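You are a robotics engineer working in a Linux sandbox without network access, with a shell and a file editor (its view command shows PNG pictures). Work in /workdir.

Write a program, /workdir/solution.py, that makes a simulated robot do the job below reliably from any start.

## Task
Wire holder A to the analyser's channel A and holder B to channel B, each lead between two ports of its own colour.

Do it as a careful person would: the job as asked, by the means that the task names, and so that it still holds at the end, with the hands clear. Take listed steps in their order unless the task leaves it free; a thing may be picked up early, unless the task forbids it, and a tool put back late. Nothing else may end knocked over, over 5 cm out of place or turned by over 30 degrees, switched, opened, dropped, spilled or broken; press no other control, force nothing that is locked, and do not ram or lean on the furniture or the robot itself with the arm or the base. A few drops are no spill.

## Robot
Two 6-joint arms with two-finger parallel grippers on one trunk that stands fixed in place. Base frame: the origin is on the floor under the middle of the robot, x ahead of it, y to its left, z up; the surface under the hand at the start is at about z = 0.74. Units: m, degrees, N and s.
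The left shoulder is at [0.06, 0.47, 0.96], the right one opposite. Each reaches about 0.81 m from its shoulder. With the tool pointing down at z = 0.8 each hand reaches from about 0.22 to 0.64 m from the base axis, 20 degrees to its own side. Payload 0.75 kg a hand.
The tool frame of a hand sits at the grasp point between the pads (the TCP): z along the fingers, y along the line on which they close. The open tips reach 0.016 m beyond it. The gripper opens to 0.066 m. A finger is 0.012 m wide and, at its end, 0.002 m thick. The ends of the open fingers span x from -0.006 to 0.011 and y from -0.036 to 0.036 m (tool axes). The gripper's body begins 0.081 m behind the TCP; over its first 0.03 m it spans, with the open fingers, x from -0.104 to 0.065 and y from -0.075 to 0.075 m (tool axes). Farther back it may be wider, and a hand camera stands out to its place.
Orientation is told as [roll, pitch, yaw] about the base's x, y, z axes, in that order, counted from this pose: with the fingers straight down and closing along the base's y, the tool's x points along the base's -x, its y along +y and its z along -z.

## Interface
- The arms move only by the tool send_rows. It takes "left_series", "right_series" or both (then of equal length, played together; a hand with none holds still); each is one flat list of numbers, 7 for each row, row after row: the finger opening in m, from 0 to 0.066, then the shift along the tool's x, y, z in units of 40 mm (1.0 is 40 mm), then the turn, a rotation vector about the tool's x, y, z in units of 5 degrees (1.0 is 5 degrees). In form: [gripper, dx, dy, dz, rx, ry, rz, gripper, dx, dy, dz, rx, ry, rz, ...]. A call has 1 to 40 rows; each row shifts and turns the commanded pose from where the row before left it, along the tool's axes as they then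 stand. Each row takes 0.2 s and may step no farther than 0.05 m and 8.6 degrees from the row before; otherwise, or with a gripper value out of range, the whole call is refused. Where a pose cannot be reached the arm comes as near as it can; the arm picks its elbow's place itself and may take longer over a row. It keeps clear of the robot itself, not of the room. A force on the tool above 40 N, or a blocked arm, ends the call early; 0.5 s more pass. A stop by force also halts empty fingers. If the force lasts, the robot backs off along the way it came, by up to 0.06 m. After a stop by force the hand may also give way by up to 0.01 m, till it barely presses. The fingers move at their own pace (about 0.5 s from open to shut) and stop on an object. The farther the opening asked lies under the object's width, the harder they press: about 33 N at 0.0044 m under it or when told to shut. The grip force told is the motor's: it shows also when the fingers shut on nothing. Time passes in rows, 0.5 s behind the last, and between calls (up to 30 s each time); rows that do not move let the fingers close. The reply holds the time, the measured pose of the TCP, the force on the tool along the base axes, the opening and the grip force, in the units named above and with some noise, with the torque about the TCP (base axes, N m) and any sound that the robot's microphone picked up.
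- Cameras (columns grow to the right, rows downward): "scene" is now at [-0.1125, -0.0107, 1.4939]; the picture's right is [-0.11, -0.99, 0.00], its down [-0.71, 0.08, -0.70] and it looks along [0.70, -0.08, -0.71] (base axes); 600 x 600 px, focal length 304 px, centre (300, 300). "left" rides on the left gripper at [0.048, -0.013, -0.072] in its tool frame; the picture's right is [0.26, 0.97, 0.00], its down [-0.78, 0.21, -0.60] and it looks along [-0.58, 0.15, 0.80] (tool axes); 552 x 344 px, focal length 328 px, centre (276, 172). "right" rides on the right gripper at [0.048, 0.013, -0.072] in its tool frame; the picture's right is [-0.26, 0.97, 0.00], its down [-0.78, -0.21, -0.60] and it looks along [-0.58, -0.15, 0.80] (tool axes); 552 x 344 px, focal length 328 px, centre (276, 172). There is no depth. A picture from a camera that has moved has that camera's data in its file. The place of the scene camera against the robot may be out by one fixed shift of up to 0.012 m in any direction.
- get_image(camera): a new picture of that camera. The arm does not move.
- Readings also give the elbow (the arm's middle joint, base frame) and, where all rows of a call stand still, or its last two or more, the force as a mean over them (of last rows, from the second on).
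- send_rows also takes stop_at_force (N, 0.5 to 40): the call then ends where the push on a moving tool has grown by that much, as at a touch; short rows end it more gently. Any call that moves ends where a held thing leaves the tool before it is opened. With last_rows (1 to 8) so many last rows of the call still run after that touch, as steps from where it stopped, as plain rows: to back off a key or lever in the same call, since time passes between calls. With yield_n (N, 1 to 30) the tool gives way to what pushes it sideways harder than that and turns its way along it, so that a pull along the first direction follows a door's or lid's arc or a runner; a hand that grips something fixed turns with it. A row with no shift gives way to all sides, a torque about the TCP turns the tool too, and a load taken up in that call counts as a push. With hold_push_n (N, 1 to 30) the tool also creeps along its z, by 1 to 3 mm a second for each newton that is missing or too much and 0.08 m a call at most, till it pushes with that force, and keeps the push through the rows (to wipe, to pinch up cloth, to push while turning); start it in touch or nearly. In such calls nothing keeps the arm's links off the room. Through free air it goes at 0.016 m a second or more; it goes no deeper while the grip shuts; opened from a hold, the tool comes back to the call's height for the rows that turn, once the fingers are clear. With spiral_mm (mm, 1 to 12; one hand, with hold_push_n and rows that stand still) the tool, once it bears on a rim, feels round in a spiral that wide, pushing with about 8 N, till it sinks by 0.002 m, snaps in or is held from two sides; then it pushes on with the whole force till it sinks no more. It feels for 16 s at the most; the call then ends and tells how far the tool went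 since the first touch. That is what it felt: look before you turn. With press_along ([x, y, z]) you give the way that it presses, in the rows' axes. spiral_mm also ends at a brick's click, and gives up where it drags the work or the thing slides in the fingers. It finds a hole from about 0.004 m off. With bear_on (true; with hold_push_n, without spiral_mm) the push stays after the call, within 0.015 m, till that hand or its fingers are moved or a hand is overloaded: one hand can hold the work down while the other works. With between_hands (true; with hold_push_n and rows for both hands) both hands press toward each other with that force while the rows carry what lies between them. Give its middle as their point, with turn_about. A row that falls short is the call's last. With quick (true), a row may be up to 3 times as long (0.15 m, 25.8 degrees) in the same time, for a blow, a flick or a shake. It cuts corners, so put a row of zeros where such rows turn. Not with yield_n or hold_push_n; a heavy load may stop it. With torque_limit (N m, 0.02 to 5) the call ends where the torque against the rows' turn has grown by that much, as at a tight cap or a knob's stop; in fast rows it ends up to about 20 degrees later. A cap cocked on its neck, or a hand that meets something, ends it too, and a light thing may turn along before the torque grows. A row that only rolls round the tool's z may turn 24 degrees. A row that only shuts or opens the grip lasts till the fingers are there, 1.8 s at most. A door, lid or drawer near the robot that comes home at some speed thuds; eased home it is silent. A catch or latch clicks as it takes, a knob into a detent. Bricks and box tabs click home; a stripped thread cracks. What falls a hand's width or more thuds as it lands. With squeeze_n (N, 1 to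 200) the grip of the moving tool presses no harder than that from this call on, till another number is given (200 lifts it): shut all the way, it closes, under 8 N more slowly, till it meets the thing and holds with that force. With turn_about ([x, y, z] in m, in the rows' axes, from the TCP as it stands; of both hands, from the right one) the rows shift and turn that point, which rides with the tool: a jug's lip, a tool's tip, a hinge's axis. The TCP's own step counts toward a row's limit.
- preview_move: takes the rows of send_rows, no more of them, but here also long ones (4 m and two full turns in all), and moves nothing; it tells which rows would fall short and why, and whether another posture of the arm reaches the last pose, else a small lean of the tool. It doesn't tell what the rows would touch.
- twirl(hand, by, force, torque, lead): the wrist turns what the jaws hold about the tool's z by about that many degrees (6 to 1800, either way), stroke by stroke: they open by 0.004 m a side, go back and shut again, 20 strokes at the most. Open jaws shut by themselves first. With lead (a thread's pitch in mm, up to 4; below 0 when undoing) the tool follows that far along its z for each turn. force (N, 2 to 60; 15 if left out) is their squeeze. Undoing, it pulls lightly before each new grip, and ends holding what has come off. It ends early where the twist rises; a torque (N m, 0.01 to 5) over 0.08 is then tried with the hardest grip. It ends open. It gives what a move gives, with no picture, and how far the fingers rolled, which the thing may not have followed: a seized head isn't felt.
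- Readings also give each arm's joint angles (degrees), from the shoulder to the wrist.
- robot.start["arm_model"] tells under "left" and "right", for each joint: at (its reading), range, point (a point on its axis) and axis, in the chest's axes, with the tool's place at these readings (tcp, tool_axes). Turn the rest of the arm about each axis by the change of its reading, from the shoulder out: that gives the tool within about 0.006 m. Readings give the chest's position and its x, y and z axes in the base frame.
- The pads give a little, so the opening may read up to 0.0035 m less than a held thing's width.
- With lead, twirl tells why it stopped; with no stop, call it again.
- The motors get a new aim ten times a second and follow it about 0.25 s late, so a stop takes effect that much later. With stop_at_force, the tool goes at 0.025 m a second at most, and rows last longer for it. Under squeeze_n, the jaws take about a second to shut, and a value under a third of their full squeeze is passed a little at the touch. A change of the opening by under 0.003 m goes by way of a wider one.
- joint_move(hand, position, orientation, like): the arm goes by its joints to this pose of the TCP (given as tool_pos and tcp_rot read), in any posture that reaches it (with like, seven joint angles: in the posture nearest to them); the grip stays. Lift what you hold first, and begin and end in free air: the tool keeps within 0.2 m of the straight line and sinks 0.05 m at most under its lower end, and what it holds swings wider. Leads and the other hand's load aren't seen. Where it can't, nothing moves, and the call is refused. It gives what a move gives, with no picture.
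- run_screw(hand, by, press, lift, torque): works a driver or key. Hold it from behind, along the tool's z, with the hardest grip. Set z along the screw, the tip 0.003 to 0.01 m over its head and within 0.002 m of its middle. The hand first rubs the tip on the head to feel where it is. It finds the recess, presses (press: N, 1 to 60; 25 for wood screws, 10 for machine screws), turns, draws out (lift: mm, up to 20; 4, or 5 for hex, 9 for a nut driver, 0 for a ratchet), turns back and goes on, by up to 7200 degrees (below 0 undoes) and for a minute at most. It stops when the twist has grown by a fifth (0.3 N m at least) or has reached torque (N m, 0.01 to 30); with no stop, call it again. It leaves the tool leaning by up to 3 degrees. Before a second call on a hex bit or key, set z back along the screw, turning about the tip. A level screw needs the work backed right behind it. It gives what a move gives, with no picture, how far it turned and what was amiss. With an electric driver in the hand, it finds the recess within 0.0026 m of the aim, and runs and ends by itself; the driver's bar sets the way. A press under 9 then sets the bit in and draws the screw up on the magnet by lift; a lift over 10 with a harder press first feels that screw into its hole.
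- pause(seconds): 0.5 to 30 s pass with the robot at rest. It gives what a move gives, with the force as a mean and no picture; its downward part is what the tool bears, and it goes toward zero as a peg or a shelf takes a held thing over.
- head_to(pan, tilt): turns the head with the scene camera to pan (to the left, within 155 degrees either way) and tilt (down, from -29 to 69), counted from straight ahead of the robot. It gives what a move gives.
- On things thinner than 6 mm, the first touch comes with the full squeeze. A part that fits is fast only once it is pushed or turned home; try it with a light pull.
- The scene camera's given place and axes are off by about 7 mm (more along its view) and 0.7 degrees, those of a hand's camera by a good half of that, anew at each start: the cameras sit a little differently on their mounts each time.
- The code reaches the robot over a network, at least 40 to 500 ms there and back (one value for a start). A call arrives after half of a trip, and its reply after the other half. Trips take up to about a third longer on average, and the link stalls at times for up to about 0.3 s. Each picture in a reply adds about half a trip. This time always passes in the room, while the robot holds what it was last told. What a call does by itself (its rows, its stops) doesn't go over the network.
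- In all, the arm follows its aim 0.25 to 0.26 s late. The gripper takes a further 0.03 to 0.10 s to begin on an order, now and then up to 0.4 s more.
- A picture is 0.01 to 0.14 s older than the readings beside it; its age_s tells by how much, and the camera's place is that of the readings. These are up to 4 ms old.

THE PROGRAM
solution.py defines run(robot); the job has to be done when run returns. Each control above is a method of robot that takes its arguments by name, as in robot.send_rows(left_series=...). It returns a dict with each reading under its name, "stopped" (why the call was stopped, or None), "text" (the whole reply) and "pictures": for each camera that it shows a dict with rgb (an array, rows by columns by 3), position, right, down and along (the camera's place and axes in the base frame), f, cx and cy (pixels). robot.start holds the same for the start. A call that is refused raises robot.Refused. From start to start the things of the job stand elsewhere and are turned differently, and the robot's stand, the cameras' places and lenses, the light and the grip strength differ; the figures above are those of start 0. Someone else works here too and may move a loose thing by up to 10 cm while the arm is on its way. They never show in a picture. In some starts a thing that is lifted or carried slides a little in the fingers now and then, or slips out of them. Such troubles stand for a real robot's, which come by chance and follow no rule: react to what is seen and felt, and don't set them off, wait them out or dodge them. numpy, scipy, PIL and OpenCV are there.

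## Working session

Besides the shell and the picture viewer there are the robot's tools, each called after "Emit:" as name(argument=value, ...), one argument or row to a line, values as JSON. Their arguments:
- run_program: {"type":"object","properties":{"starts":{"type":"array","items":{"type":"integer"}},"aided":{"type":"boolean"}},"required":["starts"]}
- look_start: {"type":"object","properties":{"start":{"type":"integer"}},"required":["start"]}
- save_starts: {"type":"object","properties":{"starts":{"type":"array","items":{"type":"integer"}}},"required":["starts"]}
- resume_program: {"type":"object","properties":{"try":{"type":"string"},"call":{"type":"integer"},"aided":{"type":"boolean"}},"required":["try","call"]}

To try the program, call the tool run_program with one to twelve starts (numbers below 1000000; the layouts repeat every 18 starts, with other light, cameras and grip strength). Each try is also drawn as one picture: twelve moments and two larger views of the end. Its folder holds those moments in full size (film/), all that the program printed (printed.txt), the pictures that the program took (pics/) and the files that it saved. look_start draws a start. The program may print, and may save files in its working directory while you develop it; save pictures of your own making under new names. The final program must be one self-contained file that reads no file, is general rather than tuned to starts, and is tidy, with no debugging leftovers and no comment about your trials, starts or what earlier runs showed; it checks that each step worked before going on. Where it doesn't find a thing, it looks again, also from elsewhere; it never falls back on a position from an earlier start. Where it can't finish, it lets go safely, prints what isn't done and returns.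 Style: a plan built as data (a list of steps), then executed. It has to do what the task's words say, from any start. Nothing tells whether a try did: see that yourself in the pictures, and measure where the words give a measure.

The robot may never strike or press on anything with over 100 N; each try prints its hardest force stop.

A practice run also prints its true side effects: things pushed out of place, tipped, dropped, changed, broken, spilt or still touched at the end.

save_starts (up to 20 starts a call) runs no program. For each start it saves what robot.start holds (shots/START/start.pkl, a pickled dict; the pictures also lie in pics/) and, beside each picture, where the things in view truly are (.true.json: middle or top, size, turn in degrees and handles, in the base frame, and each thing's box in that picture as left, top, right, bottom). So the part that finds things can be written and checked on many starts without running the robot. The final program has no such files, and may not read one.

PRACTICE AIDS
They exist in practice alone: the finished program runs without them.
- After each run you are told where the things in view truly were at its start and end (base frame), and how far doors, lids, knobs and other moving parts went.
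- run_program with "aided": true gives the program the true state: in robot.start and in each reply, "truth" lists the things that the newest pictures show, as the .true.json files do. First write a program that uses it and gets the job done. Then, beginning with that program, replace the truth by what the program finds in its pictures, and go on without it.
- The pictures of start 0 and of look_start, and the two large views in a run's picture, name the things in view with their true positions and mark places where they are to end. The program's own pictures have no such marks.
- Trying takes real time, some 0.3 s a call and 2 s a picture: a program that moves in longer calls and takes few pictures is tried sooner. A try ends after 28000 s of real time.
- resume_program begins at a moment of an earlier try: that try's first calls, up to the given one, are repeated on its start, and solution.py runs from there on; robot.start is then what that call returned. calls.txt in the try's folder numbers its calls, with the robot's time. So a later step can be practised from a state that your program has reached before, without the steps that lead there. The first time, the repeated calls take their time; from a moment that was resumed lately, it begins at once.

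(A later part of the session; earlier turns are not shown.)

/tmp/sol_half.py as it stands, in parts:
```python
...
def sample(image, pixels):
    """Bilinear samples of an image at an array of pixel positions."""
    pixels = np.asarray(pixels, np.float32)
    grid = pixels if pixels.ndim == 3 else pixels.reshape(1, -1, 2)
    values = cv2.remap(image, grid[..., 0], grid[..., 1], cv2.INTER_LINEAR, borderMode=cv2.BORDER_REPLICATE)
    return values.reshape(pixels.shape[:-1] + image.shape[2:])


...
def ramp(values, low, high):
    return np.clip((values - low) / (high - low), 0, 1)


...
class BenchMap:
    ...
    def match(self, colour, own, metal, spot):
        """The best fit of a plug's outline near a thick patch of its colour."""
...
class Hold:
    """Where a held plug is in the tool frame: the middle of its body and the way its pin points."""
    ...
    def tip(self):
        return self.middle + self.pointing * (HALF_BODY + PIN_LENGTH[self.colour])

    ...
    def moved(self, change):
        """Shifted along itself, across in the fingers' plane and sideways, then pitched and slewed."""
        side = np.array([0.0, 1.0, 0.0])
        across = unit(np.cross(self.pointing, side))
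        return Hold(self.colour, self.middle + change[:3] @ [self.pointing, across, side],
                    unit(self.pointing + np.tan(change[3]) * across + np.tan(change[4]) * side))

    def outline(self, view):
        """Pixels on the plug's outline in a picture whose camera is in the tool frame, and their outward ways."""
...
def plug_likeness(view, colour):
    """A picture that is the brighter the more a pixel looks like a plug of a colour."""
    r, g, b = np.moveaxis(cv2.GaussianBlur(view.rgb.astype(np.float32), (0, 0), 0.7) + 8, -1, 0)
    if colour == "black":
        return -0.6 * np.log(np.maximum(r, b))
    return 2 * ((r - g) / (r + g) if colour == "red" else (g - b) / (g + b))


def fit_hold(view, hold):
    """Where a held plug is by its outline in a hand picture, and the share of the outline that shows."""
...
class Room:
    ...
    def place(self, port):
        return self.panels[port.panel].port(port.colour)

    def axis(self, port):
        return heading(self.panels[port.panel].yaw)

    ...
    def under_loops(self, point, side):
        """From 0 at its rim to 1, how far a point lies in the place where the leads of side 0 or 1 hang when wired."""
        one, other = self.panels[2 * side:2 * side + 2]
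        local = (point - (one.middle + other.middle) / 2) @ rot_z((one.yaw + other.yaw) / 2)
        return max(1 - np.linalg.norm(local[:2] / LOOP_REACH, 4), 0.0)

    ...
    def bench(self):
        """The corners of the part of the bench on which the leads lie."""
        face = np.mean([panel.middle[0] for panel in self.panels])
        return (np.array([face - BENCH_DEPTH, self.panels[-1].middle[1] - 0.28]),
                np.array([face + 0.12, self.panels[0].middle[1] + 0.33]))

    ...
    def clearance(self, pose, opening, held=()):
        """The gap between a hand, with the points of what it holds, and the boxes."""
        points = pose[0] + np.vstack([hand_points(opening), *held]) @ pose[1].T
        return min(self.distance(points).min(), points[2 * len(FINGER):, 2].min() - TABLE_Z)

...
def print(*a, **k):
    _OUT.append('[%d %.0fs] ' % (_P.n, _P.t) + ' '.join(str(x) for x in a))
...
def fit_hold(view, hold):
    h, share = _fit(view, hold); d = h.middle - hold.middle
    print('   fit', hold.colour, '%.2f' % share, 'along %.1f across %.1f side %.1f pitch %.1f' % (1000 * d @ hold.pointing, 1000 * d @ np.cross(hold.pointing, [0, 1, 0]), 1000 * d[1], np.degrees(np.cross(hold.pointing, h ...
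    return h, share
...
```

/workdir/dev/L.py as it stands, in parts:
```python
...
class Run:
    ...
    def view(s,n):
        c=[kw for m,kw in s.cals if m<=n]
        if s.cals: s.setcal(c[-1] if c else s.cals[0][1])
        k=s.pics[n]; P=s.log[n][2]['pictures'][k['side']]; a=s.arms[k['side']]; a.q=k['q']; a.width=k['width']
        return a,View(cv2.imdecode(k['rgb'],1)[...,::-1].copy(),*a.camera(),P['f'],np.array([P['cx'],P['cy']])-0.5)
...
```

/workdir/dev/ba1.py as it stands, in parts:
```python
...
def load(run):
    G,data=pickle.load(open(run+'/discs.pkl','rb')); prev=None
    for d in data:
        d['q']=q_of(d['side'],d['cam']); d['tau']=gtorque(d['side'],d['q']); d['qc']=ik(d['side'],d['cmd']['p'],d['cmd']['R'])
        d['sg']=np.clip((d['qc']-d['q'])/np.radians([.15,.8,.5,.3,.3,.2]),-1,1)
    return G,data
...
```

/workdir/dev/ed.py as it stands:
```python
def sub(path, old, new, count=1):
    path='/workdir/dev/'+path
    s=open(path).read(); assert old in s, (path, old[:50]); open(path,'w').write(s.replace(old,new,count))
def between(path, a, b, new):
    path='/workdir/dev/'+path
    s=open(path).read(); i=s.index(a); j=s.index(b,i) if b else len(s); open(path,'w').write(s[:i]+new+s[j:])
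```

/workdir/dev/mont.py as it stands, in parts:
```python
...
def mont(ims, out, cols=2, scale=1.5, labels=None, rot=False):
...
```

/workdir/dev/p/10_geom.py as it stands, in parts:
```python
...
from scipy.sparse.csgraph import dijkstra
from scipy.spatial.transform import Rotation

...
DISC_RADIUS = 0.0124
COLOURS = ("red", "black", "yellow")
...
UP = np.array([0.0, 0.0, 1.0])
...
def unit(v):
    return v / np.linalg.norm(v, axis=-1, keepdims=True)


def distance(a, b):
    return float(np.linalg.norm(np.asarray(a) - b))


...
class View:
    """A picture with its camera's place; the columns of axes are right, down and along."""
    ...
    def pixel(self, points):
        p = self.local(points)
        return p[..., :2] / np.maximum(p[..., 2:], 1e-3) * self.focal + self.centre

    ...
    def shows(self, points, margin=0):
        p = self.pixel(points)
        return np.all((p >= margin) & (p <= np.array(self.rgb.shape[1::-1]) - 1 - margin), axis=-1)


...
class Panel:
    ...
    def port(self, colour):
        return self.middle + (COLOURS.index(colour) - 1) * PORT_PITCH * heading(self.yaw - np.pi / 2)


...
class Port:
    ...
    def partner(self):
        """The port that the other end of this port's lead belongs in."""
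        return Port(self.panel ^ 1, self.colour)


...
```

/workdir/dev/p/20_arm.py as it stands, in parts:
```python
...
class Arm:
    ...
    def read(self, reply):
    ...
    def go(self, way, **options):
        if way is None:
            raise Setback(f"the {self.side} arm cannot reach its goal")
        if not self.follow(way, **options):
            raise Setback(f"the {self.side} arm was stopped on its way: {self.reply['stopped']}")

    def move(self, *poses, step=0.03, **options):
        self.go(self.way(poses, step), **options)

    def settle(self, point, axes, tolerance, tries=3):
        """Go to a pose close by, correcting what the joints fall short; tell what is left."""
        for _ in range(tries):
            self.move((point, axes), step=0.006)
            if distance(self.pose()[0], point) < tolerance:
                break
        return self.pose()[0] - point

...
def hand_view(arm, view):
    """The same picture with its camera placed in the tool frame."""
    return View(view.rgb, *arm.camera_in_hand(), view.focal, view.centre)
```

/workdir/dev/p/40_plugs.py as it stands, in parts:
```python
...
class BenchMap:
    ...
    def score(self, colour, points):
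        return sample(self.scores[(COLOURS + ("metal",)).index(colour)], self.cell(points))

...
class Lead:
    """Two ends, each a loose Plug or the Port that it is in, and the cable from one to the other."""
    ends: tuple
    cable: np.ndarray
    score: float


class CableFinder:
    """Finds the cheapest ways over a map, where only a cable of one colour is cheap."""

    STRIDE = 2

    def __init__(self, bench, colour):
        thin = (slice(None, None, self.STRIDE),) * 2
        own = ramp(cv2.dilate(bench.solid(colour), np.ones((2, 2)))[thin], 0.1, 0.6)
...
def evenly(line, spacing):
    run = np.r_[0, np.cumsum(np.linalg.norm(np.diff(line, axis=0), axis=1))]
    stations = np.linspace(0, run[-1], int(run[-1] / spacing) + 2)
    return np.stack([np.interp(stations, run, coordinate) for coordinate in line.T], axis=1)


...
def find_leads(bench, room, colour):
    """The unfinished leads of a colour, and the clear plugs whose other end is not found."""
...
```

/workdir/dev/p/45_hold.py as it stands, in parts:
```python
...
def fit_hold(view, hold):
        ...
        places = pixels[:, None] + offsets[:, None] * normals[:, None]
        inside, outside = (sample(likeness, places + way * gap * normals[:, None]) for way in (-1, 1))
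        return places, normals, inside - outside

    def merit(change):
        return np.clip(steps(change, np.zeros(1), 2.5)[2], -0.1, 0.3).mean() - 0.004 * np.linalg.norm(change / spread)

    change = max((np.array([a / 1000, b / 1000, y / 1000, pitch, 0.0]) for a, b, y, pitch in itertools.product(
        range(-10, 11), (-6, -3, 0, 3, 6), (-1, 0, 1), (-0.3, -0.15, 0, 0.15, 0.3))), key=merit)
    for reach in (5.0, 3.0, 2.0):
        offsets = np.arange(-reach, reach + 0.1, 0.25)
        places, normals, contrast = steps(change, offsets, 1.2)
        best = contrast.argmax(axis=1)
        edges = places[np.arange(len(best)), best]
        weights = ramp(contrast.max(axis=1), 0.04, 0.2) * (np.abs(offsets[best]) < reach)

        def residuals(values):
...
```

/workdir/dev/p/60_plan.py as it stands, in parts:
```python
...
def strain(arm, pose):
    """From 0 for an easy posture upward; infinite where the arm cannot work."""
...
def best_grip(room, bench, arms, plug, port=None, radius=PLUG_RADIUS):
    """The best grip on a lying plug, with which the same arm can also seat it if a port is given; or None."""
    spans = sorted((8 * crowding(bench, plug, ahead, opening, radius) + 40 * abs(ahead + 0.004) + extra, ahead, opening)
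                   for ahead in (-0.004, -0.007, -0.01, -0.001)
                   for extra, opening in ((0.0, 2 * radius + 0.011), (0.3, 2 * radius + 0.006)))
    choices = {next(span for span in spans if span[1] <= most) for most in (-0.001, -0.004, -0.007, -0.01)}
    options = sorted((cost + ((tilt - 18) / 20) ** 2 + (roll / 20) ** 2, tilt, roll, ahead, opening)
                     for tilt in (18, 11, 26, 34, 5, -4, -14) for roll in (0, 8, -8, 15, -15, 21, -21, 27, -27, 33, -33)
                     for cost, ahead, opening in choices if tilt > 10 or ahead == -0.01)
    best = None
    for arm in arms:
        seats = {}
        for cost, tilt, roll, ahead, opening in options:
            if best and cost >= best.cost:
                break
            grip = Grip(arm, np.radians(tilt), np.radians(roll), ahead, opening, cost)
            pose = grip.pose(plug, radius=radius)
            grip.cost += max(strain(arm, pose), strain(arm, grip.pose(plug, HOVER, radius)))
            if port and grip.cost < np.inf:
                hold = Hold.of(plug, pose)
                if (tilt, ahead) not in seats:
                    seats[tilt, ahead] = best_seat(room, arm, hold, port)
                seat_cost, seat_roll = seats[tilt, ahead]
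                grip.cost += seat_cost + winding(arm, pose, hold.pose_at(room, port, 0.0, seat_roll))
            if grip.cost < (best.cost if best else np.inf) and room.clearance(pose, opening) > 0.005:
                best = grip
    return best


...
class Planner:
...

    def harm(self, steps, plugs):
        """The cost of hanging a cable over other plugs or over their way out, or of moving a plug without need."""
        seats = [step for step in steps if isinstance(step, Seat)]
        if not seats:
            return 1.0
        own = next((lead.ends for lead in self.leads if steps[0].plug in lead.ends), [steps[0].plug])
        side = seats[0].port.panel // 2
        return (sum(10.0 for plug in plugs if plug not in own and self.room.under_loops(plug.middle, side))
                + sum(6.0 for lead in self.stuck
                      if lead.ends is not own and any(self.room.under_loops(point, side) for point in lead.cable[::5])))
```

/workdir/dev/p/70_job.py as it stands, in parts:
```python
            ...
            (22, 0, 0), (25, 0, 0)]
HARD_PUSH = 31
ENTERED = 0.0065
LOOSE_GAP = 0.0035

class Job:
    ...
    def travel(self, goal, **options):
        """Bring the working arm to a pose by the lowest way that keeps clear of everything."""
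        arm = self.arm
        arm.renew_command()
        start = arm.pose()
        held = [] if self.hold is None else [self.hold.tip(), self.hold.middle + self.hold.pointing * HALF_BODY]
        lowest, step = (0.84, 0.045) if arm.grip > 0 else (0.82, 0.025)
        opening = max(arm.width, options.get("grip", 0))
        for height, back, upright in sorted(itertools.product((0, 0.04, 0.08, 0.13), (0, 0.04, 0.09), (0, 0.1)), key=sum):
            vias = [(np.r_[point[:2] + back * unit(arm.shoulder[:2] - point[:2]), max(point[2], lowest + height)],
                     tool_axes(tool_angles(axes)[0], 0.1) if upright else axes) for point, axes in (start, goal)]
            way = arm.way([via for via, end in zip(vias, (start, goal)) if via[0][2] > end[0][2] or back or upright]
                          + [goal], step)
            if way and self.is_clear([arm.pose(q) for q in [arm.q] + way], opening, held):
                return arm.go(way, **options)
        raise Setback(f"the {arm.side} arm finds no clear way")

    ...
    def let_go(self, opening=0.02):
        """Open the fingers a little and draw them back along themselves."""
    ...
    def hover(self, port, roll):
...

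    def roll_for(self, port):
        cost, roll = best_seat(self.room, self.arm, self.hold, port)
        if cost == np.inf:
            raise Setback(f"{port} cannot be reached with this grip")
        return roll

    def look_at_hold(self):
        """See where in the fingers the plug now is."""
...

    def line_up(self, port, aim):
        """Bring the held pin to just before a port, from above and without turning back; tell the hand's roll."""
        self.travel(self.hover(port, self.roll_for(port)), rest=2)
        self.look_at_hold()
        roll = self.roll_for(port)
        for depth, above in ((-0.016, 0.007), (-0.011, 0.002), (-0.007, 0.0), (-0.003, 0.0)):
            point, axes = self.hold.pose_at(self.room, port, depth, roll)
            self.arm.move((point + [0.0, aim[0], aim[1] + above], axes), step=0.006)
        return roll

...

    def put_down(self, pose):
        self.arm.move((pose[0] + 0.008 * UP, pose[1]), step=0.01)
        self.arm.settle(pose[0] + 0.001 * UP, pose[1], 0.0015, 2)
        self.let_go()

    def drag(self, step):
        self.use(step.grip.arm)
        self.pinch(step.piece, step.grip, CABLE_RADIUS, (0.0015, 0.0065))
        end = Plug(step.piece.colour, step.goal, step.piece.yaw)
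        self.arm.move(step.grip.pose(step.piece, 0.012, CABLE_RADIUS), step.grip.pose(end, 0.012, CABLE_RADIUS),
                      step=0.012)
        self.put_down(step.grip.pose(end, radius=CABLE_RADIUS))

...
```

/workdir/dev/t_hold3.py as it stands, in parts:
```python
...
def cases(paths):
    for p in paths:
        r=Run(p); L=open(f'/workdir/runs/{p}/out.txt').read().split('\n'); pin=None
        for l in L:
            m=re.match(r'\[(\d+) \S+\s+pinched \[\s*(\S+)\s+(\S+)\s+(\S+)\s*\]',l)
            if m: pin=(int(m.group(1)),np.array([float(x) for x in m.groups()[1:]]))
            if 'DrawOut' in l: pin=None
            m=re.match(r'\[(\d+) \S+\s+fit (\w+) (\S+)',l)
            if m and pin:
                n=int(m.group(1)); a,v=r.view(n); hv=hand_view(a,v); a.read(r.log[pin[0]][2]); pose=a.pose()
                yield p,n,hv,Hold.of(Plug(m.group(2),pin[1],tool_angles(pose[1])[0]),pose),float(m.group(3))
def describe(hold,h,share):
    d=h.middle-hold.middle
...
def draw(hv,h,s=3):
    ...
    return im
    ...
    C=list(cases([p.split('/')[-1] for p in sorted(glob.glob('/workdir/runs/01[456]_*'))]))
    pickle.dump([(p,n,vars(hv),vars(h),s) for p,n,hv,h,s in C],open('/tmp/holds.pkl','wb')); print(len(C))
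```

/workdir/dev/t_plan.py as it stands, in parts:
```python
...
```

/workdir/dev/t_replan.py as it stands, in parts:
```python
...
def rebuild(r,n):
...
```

View /tmp/a.png

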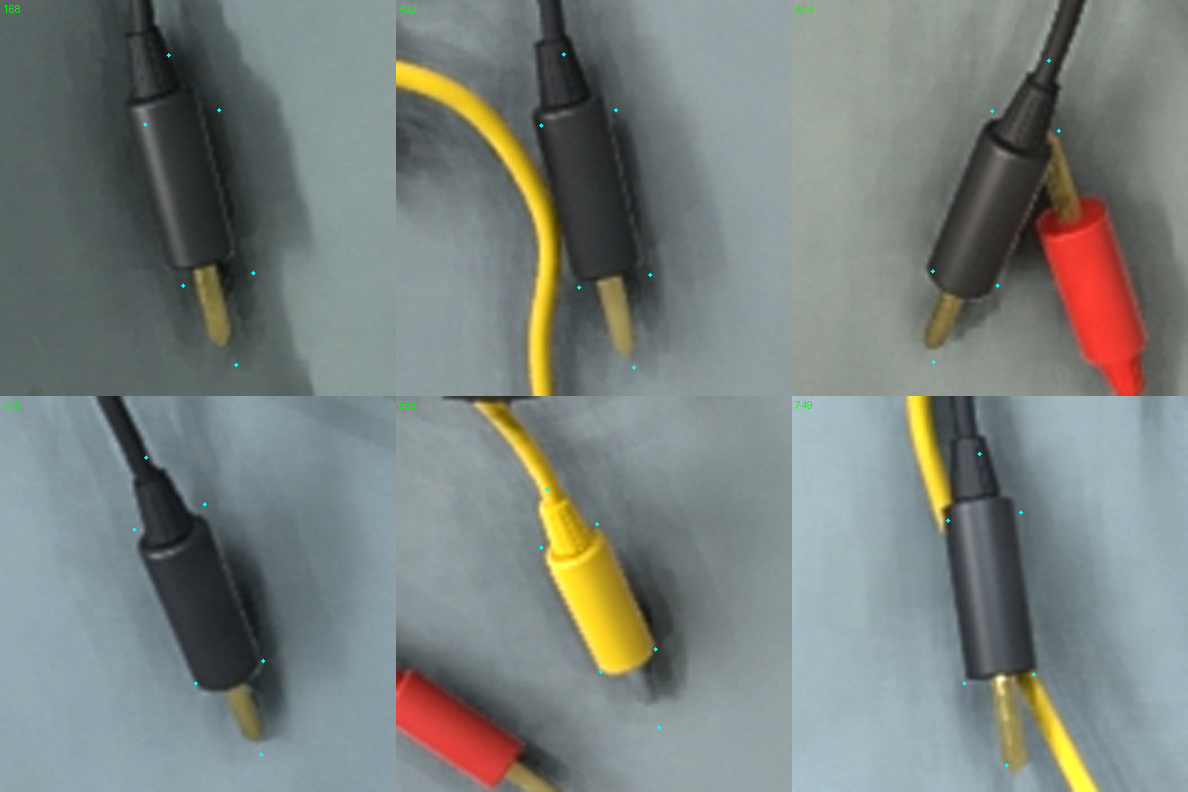

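```bash
cd /workdir/dev; python3 - <<'E'
s=open('t_hold3.py').read()
s=s.replace("            if 'DrawOut' in l: pin=None\n","            if 'DrawOut' in l: pin=None\n            m=re.match(r'\\[\\d+ \\S+\\s+Seat\\((\\d)(\\w+)\\)',l)\n            if m: port=Port(int(m.group(1)),m.group(2))\n")
s=s.replace("hv=hand_view(a,v);","hv=hand_view(a,v); ang=np.linspace(0,2*np.pi,48); rim=v.pixel(r.room.place(port)+DISC_RADIUS*(np.outer(np.cos(ang),UP)+np.outer(np.sin(ang),np.cross(UP,r.room.axis(port)))));")
s=s.replace("float(m.group(3))\n","float(m.group(3)),rim\n").replace("[(p,n,vars(hv),vars(h),s) for p,n,hv,h,s in C]","[(p,n,vars(hv),vars(h),s,rim) for p,n,hv,h,s,rim in C]")
open('t_hold3.py','w').write(s)
E
python3 t_hold3.py; cat > t_hold4.py <<'E'
from t_hold3 import *
from multiprocessing import Pool
C=[(p,n,View(**hv),Hold(**h),s,rim) for p,n,hv,h,s,rim in pickle.load(open('/tmp/holds.pkl','rb'))]
def fit2(view, hold, rim):
    likeness = plug_likeness(view, hold.colour)
    free = cv2.polylines(np.ones_like(likeness), [np.round(rim).astype(np.int32)], True, 0.0, 7)
    spread = np.array([0.004, 0.001, 0.0008, 0.025, 0.015])

    def steps(change, offsets, gap):
        pixels, normals = hold.moved(change).outline(view)
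        places = pixels[:, None] + offsets[:, None] * normals[:, None]
        inside, outside = (sample(likeness, places + way * gap * normals[:, None]) for way in (-1, 1))
        return places, normals, (inside - outside) * sample(free, places)

    def merit(change):
        return np.clip(steps(change, np.zeros(1), 2.5)[2], -0.1, 0.3).mean() - 0.004 * np.linalg.norm(np.log1p(np.abs(change / spread)))*2

    change = max((np.array([a / 1000, b / 1000, y / 1000, pitch, 0.0]) for a, b, y, pitch in itertools.product(
        range(-10, 11,2), (-6,-4.5, -3,-1.5, 0,1.5, 3,4.5, 6), (-1, 0, 1), np.arange(-0.3,0.61,0.1))), key=merit)
    for reach in (5.0, 3.0, 2.0):
        offsets = np.arange(-reach, reach + 0.1, 0.25)
        places, normals, contrast = steps(change, offsets, 1.2)
        best = contrast.argmax(axis=1)
        edges = places[np.arange(len(best)), best]
        weights = ramp(contrast.max(axis=1), 0.04, 0.2) * (np.abs(offsets[best]) < reach)

        def residuals(values):
            misses = np.sum((hold.moved(values).outline(view)[0] - edges) * normals, axis=1)
            return np.r_[weights * misses / 0.7, values / spread]

        result = least_squares(residuals, change, loss="cauchy", f_scale=1.5, x_scale=spread)
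        change = result.x
    return hold.moved(change), np.mean((weights > 0.5) & (np.abs(result.fun[:len(weights)]) < 1.5))
def job(i):
    p,n,hv,h,s,rim=C[i]; f,sh=fit_hold(hv,h); g,sg=fit2(hv,h,rim); return vars(f),sh,vars(g),sg
if __name__=='__main__':
    t=time.time(); R=Pool(os.cpu_count()).map(job,range(len(C))); print(time.time()-t,os.cpu_count())
    ims=[];lab=[]
    print('share',np.percentile([r[1] for r in R],[2,5,10,25,50]).round(2),np.percentile([r[3] for r in R],[2,5,10,25,50]).round(2))
    for (p,n,hv,h,s,rim),(f,sh,g,sg) in zip(C,R):
        f,g=Hold(**f),Hold(**g)
        if distance(f.tip(),g.tip())>0.002 or sg<0.5:
            print(p,n,'|',describe(h,f,sh),'|',describe(h,g,sg)); im=draw(hv,g,2); ims.append(im); lab.append(n)
    mont(ims[:30],'/tmp/a.png',6,1.0,lab,rot=True)
E
rm -f /tmp/a.png; python3 t_hold4.py
```

```text
232
119.23358535766602 2
share [0.5  0.63 0.69 0.79 0.83] [0.31 0.38 0.45 0.62 0.71]
014_start10 446 | 0.79 along 2.0 across -3.1 side 0.3 pitch -2.3 | 0.24 along -0.0 across -0.0 side -0.0 pitch -0.0
014_start10 637 | 0.83 along 0.8 across -1.2 side 0.2 pitch 0.8 | 0.45 along -0.0 across -0.0 side 0.0 pitch -0.0
014_start10 692 | 0.93 along 0.9 across -0.7 side 0.2 pitch -1.6 | 0.48 along 0.0 across -0.0 side 0.0 pitch -0.0
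014_start12 145 | 0.93 along 1.4 across -0.1 side 0.4 pitch -1.0 | 0.43 along 0.0 across 0.0 side 0.0 pitch -0.0
014_start12 531 | 0.90 along 0.6 across 0.4 side -0.3 pitch -0.0 | 0.36 along 0.0 across 0.0 side -0.0 pitch -0.0
014_start12 566 | 0.90 along -1.0 across 0.4 side -0.3 pitch -0.3 | 0.36 along -0.0 across -0.0 side -0.0 pitch -0.0
014_start5 271 | 0.90 along 0.2 across 0.5 side 0.1 pitch -0.2 | 0.48 along 0.0 across 0.0 side 0.0 pitch -0.0
014_start5 306 | 0.90 along -1.2 across 1.6 side -0.0 pitch 0.2 | 0.45 along 0.0 across 0.0 side -0.0 pitch -0.0
014_start5 485 | 0.86 along -2.8 across 3.7 side 0.5 pitch 3.8 | 0.40 along 0.0 across 0.0 side -0.0 pitch -0.0
014_start5 519 | 0.83 along 0.9 across 0.5 side -0.1 pitch 0.2 | 0.36 along 0.0 across 0.0 side 0.0 pitch -0.0
014_start8 265 | 0.33 along 4.7 across 0.6 side -0.9 pitch -0.3 | 0.52 along 10.8 across 0.7 side -0.5 pitch 20.0
014_start8 365 | 0.88 along -1.1 across 1.9 side -0.2 pitch 0.8 | 0.12 along -0.0 across 0.0 side -0.0 pitch -0.0
014_start8 796 | 0.83 along -1.4 across -0.6 side 0.3 pitch 2.9 | 0.71 along -2.5 across -0.8 side 0.5 pitch 11.5
015_start14 442 | 0.95 along -0.8 across -0.2 side 0.1 pitch 0.5 | 0.45 along -0.0 across -0.0 side -0.0 pitch 0.0
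015_start14 619 | 0.95 along 1.3 across -1.8 side 0.2 pitch 0.0 | 0.36 along -0.0 across -0.0 side 0.0 pitch -0.0
015_start15 171 | 0.83 along -0.0 across -0.6 side 0.3 pitch -0.0 | 0.40 along -0.0 across -0.0 side 0.0 pitch -0.0
015_start15 634 | 0.86 along 1.5 across -1.0 side -0.5 pitch -0.4 | 0.40 along 0.0 across 0.0 side -0.0 pitch 0.0
015_start16 559 | 0.93 along 2.5 across -1.9 side 0.5 pitch -0.2 | 0.60 along 0.0 across 0.0 side 0.0 pitch -0.0
015_start16 809 | 0.43 along 11.5 across 0.4 side -0.4 pitch -17.3 | 0.50 along 2.2 across 0.7 side -0.7 pitch 13.3
015_start16 831 | 0.36 along 4.2 across 2.5 side -0.7 pitch 0.4 | 0.62 along 0.2 across 0.6 side 0.0 pitch 24.5
015_start17 513 | 0.81 along 1.9 across -2.5 side 0.5 pitch -1.3 | 0.45 along -0.0 across -0.0 side 0.0 pitch -0.0
016_start108 97 | 0.90 along 2.0 across -1.4 side 0.2 pitch -1.8 | 0.48 along 0.0 across 0.0 side 0.0 pitch -0.0
016_start108 487 | 0.38 along -5.2 across 7.7 side -0.4 pitch -0.7 | 0.43 along -1.6 across -3.5 side 1.9 pitch 14.7
016_start108 629 | 0.93 along -1.4 across 0.4 side -0.1 pitch -0.2 | 0.38 along 0.0 across 0.0 side 0.0 pitch -0.0
016_start108 806 | 0.98 along -1.3 across 0.8 side -0.2 pitch -0.4 | 0.48 along -0.0 across 0.0 side -0.0 pitch -0.0
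016_start109 267 | 0.86 along -0.3 across 0.5 side 0.9 pitch 0.3 | 0.12 along 0.0 across -0.0 side 0.0 pitch -0.0
016_start110 88 | 0.55 along 0.6 across 0.2 side 0.8 pitch -0.5 | 0.55 along 0.0 across 0.0 side 0.0 pitch -0.0
016_start110 269 | 0.76 along 1.7 across -0.7 side 0.3 pitch -1.2 | 0.36 along 0.0 across 0.0 side 0.0 pitch 0.0
016_start110 472 | 0.55 along -6.7 across -0.4 side -0.3 pitch 1.3 | 0.40 along -6.9 across 0.2 side -0.2 pitch 0.3
016_start110 650 | 0.21 along 2.3 across 0.4 side -2.2 pitch 0.5 | 0.26 along 3.4 across 9.9 side 1.4 pitch -12.7
016_start111 547 | 0.81 along 0.2 across 0.0 side 0.3 pitch 2.2 | 0.38 along 0.0 across 0.0 side 0.0 pitch -0.0
016_start111 630 | 0.64 along -1.3 across 3.6 side 0.1 pitch -13.9 | 0.71 along -1.5 across -0.0 side 0.2 pitch 6.6
016_start114 501 | 0.90 along 1.2 across 0.0 side 0.1 pitch -1.4 | 0.43 along 0.0 across 0.0 side 0.0 pitch -0.0
016_start114 673 | 0.88 along 0.7 across -1.5 side 0.2 pitch 0.9 | 0.43 along -0.0 across -0.0 side 0.0 pitch -0.0
016_start115 232 | 0.88 along 0.1 across -0.8 side 0.2 pitch -0.0 | 0.43 along -0.0 across -0.0 side 0.0 pitch -0.0
016_start117 143 | 0.93 along -1.3 across 2.4 side 0.2 pitch -1.7 | 0.43 along -0.0 across 0.0 side 0.0 pitch -0.0
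016_start117 543 | 0.62 along -4.0 across 5.1 side -0.1 pitch -7.3 | 0.50 along 0.5 across -0.1 side 0.3 pitch 0.9
016_start117 560 | 0.69 along 0.5 across 0.1 side 0.4 pitch -0.6 | 0.31 along 0.0 across 0.0 side 0.0 pitch -0.0
016_start117 579 | 0.86 along 0.9 across 0.1 side 0.3 pitch -1.1 | 0.31 along 0.0 across 0.0 side 0.0 pitch -0.0
```

View /tmp/a.png

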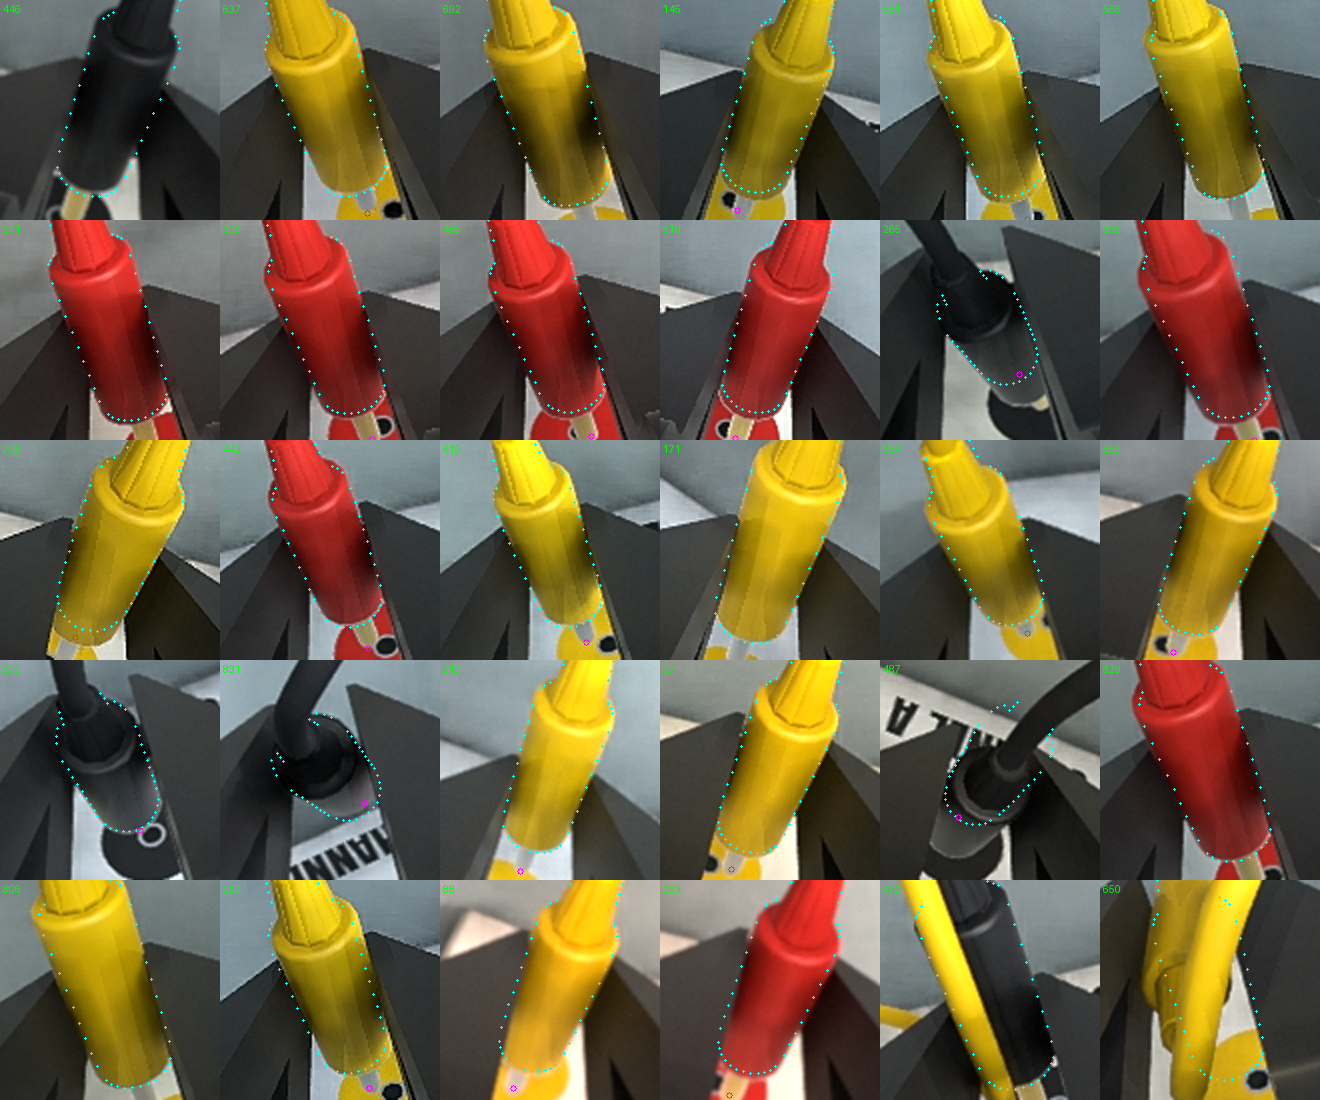

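```bash
cd /workdir/dev; python3 - <<'E'
s=open('t_hold4.py').read()
s=s.replace(" * sample(free, places)","")
s=s.replace("range(-10, 11,2), (-6,-4.5, -3,-1.5, 0,1.5, 3,4.5, 6), (-1, 0, 1), np.arange(-0.3,0.61,0.1)","range(-10, 11), (-4, -2, 0, 2, 4, 6), (-1, 0, 1), np.arange(-3,5)/10")
s=s.replace("0.004 * np.linalg.norm(np.log1p(np.abs(change / spread)))*2","0.01 * np.log1p(np.linalg.norm(change / spread))")
open('t_hold4.py','w').write(s)
E
rm -f /tmp/a.png; python3 t_hold4.py
```

```text
141.97787880897522 2
share [0.5  0.63 0.69 0.79 0.83] [0.49 0.64 0.69 0.79 0.83]
014_start8 265 | 0.33 along 4.7 across 0.6 side -0.9 pitch -0.3 | 0.55 along 11.4 across 0.9 side -0.3 pitch 17.5
015_start16 809 | 0.43 along 11.5 across 0.4 side -0.4 pitch -17.3 | 0.40 along 10.4 across 0.8 side -0.2 pitch -18.7
015_start16 831 | 0.36 along 4.2 across 2.5 side -0.7 pitch 0.4 | 0.33 along 6.2 across 1.0 side -0.9 pitch -0.0
016_start108 487 | 0.38 along -5.2 across 7.7 side -0.4 pitch -0.7 | 0.38 along -7.4 across 8.8 side -0.6 pitch -0.2
016_start109 383 | 0.83 along 3.0 across -2.1 side 0.3 pitch -1.0 | 0.67 along 2.4 across 0.9 side 0.2 pitch -16.1
016_start110 472 | 0.55 along -6.7 across -0.4 side -0.3 pitch 1.3 | 0.36 along 10.5 across -2.5 side -0.5 pitch -12.5
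016_start110 650 | 0.21 along 2.3 across 0.4 side -2.2 pitch 0.5 | 0.19 along 9.8 across 4.7 side 0.3 pitch -29.8
016_start112 430 | 0.57 along 1.2 across -0.4 side 0.0 pitch -0.5 | 0.60 along -3.8 across 7.0 side 0.2 pitch -21.8
```

View /tmp/a.png

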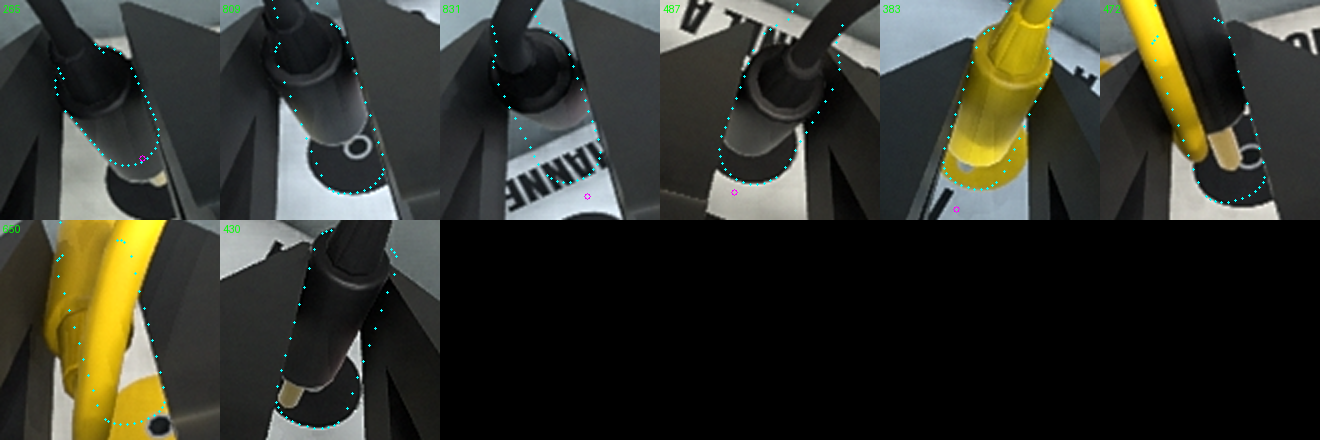

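```bash
cd /workdir/dev; python3 - <<'E'
from ed import *
sub('p/70_job.py','''    def roll_for(self, port):''','''    def lookout(self, port, roll):
        """A pose before a port, so far aside that the held plug does not show against the disc of its own colour."""
        point, axes = self.hover(port, roll)
        sight = axes @ (self.hold.middle - self.arm.mount_place)
        toward_partner = np.sign(self.room.place(port.partner())[1] - self.room.place(port)[1])
        for side in (toward_partner, -toward_partner):
            pose = point + [0.0, 0.028 * side - 0.05 * sight[1] / max(sight[0], 0.03), 0.004], axes
            if strain(self.arm, pose) < np.inf and self.room.clearance(pose, 0.012) > 0.01:
                return pose
        return point, axes

    def roll_for(self, port):''')
sub('p/70_job.py','''        self.travel(self.hover(port, self.roll_for(port)), rest=2)
        self.look_at_hold()
        roll = self.roll_for(port)
''','''        self.travel(self.lookout(port, self.roll_for(port)), rest=2)
        self.look_at_hold()
        roll = self.roll_for(port)
        self.arm.move(self.hover(port, roll), step=0.012)
''')
between('p/70_job.py','    def put_down(self, pose):','    def drag(self','''    def put_down(self, pose):
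        """Lower what is held onto the bench, or until it bears on something sooner, and let go."""
        for above in (0.012, 0.006, 0.001):
            if self.arm.force[2] < BEARING:
                self.arm.settle(pose[0] + above * UP, pose[1], 0.002, 2)
        self.let_go()

''')
sub('p/70_job.py','HARD_PUSH = 31\n','HARD_PUSH = 31\nBEARING = 12\n')
sub('p/70_job.py','''        for height, back, upright in sorted(itertools.product((0, 0.04, 0.08, 0.13), (0, 0.04, 0.09), (0, 0.1)), key=sum):
''','''        detours = sorted(itertools.product((0, 0.04, 0.08, 0.13), (0, 0.04, 0.09), (0, 0.1)), key=sum)
        for height, back, upright in detours:
''')
sub('p/60_plan.py','40 * abs(ahead + 0.004) + extra','40 * abs(ahead + 0.006) + extra')
sub('p/60_plan.py','for ahead in (-0.004, -0.007, -0.01, -0.001)','for ahead in (-0.006, -0.008, -0.01, -0.0035, -0.001)')
sub('p/60_plan.py','for most in (-0.001, -0.004, -0.007, -0.01)','for most in (-0.001, -0.006, -0.008, -0.01)')
sub('p/45_hold.py','(-0.3, -0.15, 0, 0.15, 0.3)','(-0.3, -0.15, 0, 0.15, 0.25, 0.35)')
E
cat t_replan.py; rm -f /tmp/a.png; python3 t_replan.py 016_start108 213 299 352 2>&1 | cut -c1-200
```

```text
from L import *
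from t_plan import brief
def rebuild(r,n):
    kw=[kw for m,t,kw in r.notes if t=='plan' and m==n][0]; s=max(m for m,t,_ in r.notes if t=='survey' and m<n)
    r.view(min(r.pics)); room=Room(r.panels); room.plugged={Port(*p) for p in kw['plugged']}
    b=BenchMap(*room.bench())
    for k in r.pics:
        if s<k<=n:
            a,v=r.view(k); b.add(v,finger_mask(a,v)|room.mask(v))
    return room,b
def draw(b,room,leads,scale=1.2):
    im=np.zeros(b.steepness.shape+(3,),np.float32)+np.where(b.steepness>0,150,90)[...,None]
    for s,c in zip(b.scores,[(220,0,0),(0,0,0),(240,220,0)]): im=im*(1-s[...,None])+s[...,None]*np.array(c)
    im=im.astype(np.uint8)
    for l in leads: cv2.polylines(im,[b.cell(l.cable).astype(np.int32)],False,(0,255,255),1)
    for p in ALL_PORTS: cv2.circle(im,tuple(int(x) for x in b.cell(room.place(p))),4,(0,200,0) if p in room.plugged else (255,255,255),-1)
    return cv2.resize(im[::-1,::-1],None,fx=scale,fy=scale)
if __name__=='__main__':
    r=Run(sys.argv[1]); ims=[]
    for n in map(int,sys.argv[2:]):
        room,b=rebuild(r,n); P=Planner(room,b,list(r.arms.values()),[]); options=[]; plugs=[]
        for colour in COLOURS:
            leads,singles=find_leads(b,room,colour); P.leads+=leads
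            plugs+=singles+[e for l in leads for e in l.ends if isinstance(e,Plug)]
            print(colour,[('%.2f'%l.score,[e.middle[:2].round(2).tolist() if isinstance(e,Plug) else e.panel for e in l.ends]) for l in leads],[s.middle[:2].round(2).tolist() for s in singles])
            options+=[o for l in leads for o in P.for_lead(l,leads)]+[o for s in singles for o in P.for_single(s,leads)]
        for c,h,st in sorted(((c,P.harm(st,plugs),st) for c,st in options if st),key=lambda o:o[0]+o[1])[:7]:
            print('  %.1f+%.0f'%(c,h),*[('L' if isinstance(s,LayDown) else brief(s)) for s in st])
        ims.append(draw(b,room,P.leads,0.9))
    Image.fromarray(np.vstack(ims)).save('/tmp/a.png')
red [('1.18', [[0.32, 0.06], [0.37, 0.39]]), ('1.16', [[0.41, -0.09], [0.46, -0.41]])] []
black [('1.08', [[0.44, -0.22], [0.53, -0.53]]), ('0.93', [[0.36, 0.22], [0.37, -0.06]])] []
yellow [('0.96', [[0.33, -0.18], [0.32, -0.5]])] []
  1.4+0 T(l r 0.37,0.39 t18 r0 c0.3) S0 T(l r 0.32,0.06 t18 r0 c1.2) S1
  1.8+0 T(r b 0.37,-0.06 t18 r0 c1.0) S1 T(l b 0.36,0.22 t18 r0 c1.1) S0
  1.8+0 T(l b 0.36,0.22 t18 r0 c1.1) S0 T(r b 0.37,-0.06 t18 r0 c1.0) S1
  2.3+0 T(l r 0.32,0.06 t18 r0 c1.2) S1
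  5.5+1 T(r b 0.44,-0.22 t26 r-15 c1.0) L
  5.6+1 T(r b 0.53,-0.53 t-4 r0 c1.6) L
  5.8+1 T(r r 0.46,-0.41 t18 r8 c1.4) L
red [('1.13', [[0.46, -0.41], [0.41, -0.09]])] []
black [('1.03', [[0.44, -0.22], [0.53, -0.53]]), ('0.55', [[0.38, 0.12], [0.4, -0.09]])] []
yellow [('0.96', [[0.33, -0.18], [0.32, -0.5]])] []
  4.8+0 T(l b 0.38,0.12 t18 r8 c0.6) S0
  5.7+1 T(r b 0.44,-0.22 t26 r-15 c1.2) L
  5.7+1 T(l b 0.38,0.12 t18 r8 c0.6) L
  5.7+1 T(r r 0.46,-0.41 t18 r8 c1.3) L
  5.8+1 T(r b 0.53,-0.53 t-4 r0 c1.8) L
  8.2+1 D(b 0.42,-0.05->0.32,-0.04)
  8.7+1 D(b 0.43,-0.03->0.32,-0.01)
red [('1.11', [[0.46, -0.41], [0.41, -0.09]])] []
black [('0.65', [0, [0.4, -0.08]]), ('1.07', [[0.44, -0.22], [0.53, -0.53]])] []
yellow [('0.93', [[0.33, -0.18], [0.32, -0.5]])] []
  2.5+1 D(b 0.42,-0.04->0.35,0.01)
  3.4+1 D(b 0.44,0.02->0.35,0.08)
  4.6+1 D(b 0.44,0.04->0.35,0.12)
  4.8+1 D(b 0.43,-0.02->0.35,0.05)
  5.9+0 T(l b 0.40,-0.08 t26 r15 c8.2) S1
  5.0+1 D(b 0.43,-0.00->0.35,0.06)
  5.3+1 D(b 0.44,0.09->0.35,0.17)
```

View /tmp/a.png

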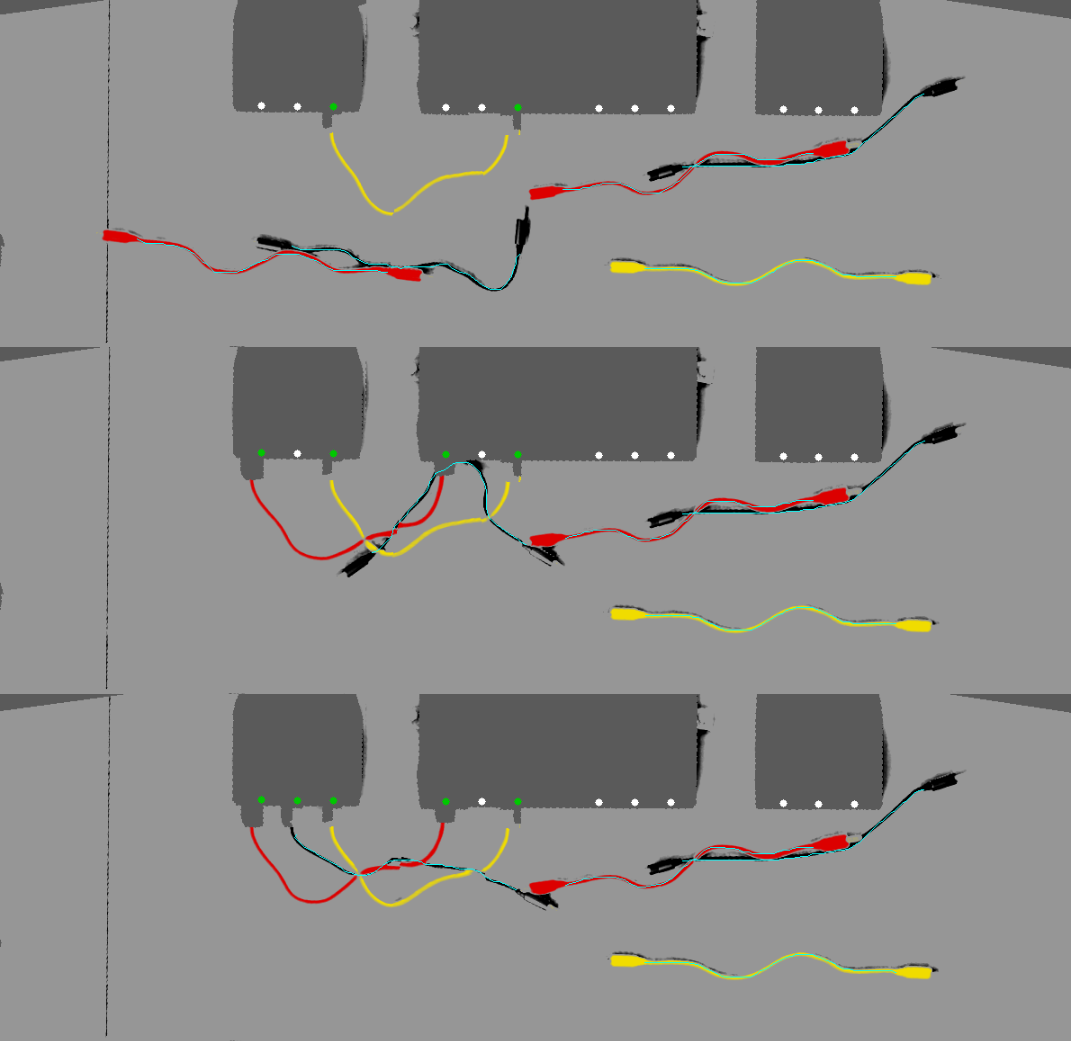

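```bash
cd /workdir/dev; python3 - <<'E'
from ed import *
sub('p/40_plugs.py','''    cable: np.ndarray
    score: float

''','''    cable: np.ndarray
    score: float

    def lies_under(self, other, bench):
        """Whether another lead's colour is the one that shows where the two cables meet."""
        own, others = (evenly(lead.cable, 0.001) for lead in (self, other))
        shared = own[cdist(own, others).min(axis=1) < 0.0015]
        below, above = (bench.score(lead.ends[0].colour, shared).sum() if len(shared) else 0 for lead in (self, other))
        return above > below

''')
sub('p/10_geom.py','from scipy.spatial.transform','from scipy.spatial.distance import cdist\nfrom scipy.spatial.transform')
between('p/60_plan.py','    def harm(self, steps, plugs):',None,'''    def harm(self, steps, plugs):
        """The cost of hanging a cable over other plugs or their way out, or of lifting other leads with it."""
        lead = next((lead for lead in self.leads if steps[0].plug in lead.ends), None) if steps[1:] else None
        lifted = sum(lead.lies_under(other, self.bench) for other in self.leads) if lead else 0
        if not isinstance(steps[-1], Seat):
            return 1.0 + lifted
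        own, side = lead.ends if lead else [steps[0].plug], steps[-1].port.panel // 2
        covered = sum(self.room.under_loops(plug.middle, side) > 0 for plug in plugs if plug not in own)
        trapped = sum(any(self.room.under_loops(point, side) for point in other.cable[::5])
                      for other in self.stuck if other is not lead)
        return 10.0 * covered + 6.0 * trapped + 2.5 * lifted


''')
E
cat > t_under.py <<'E'
from t_replan import *
ims=[];lab=[]
for p in sorted(glob.glob('/workdir/runs/01[456]_*')):
    r=Run(p.split('/')[-1]); ns=[m for m,t,kw in r.notes if t=='plan']
    for n in ns[:1]+([213] if '108' in p else []):
        room,b=rebuild(r,n); leads=[l for c in COLOURS for l in find_leads(b,room,c)[0]]
        for l,o in itertools.combinations(leads,2):
            a,c=evenly(l.cable,0.001),evenly(o.cable,0.001); D=cdist(a,c).min(1)
            if D.min()<0.0015:
                sh=a[D<0.0015]; top=o if l.lies_under(o,b) else l if o.lies_under(l,b) else None
                m=sh[len(sh)//2]; s=max(m_ for m_,t,_ in r.notes if t=='survey' and m_<n)
                v=max((r.view(k)[1] for k in r.pics if s<k<=n),key=lambda v:v.shows(m,30)*unit(v.place-m)[2]); x,y=v.pixel(m).astype(int)
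                ims.append(cv2.resize(np.ascontiguousarray(v.rgb[max(y-30,0):y+30,max(x-30,0):x+30]),(200,200),interpolation=cv2.INTER_CUBIC)); lab.append(f"{p[-3:]} top {top and top.ends[0].colour} {l.lies_under(o,b)*1}{o.lies_under(l,b)*1}")
mont(ims,'/tmp/a.png',6,1.0,lab); print(len(ims))
E
rm -f /tmp/a.png; python3 t_under.py
```

```text
18
```

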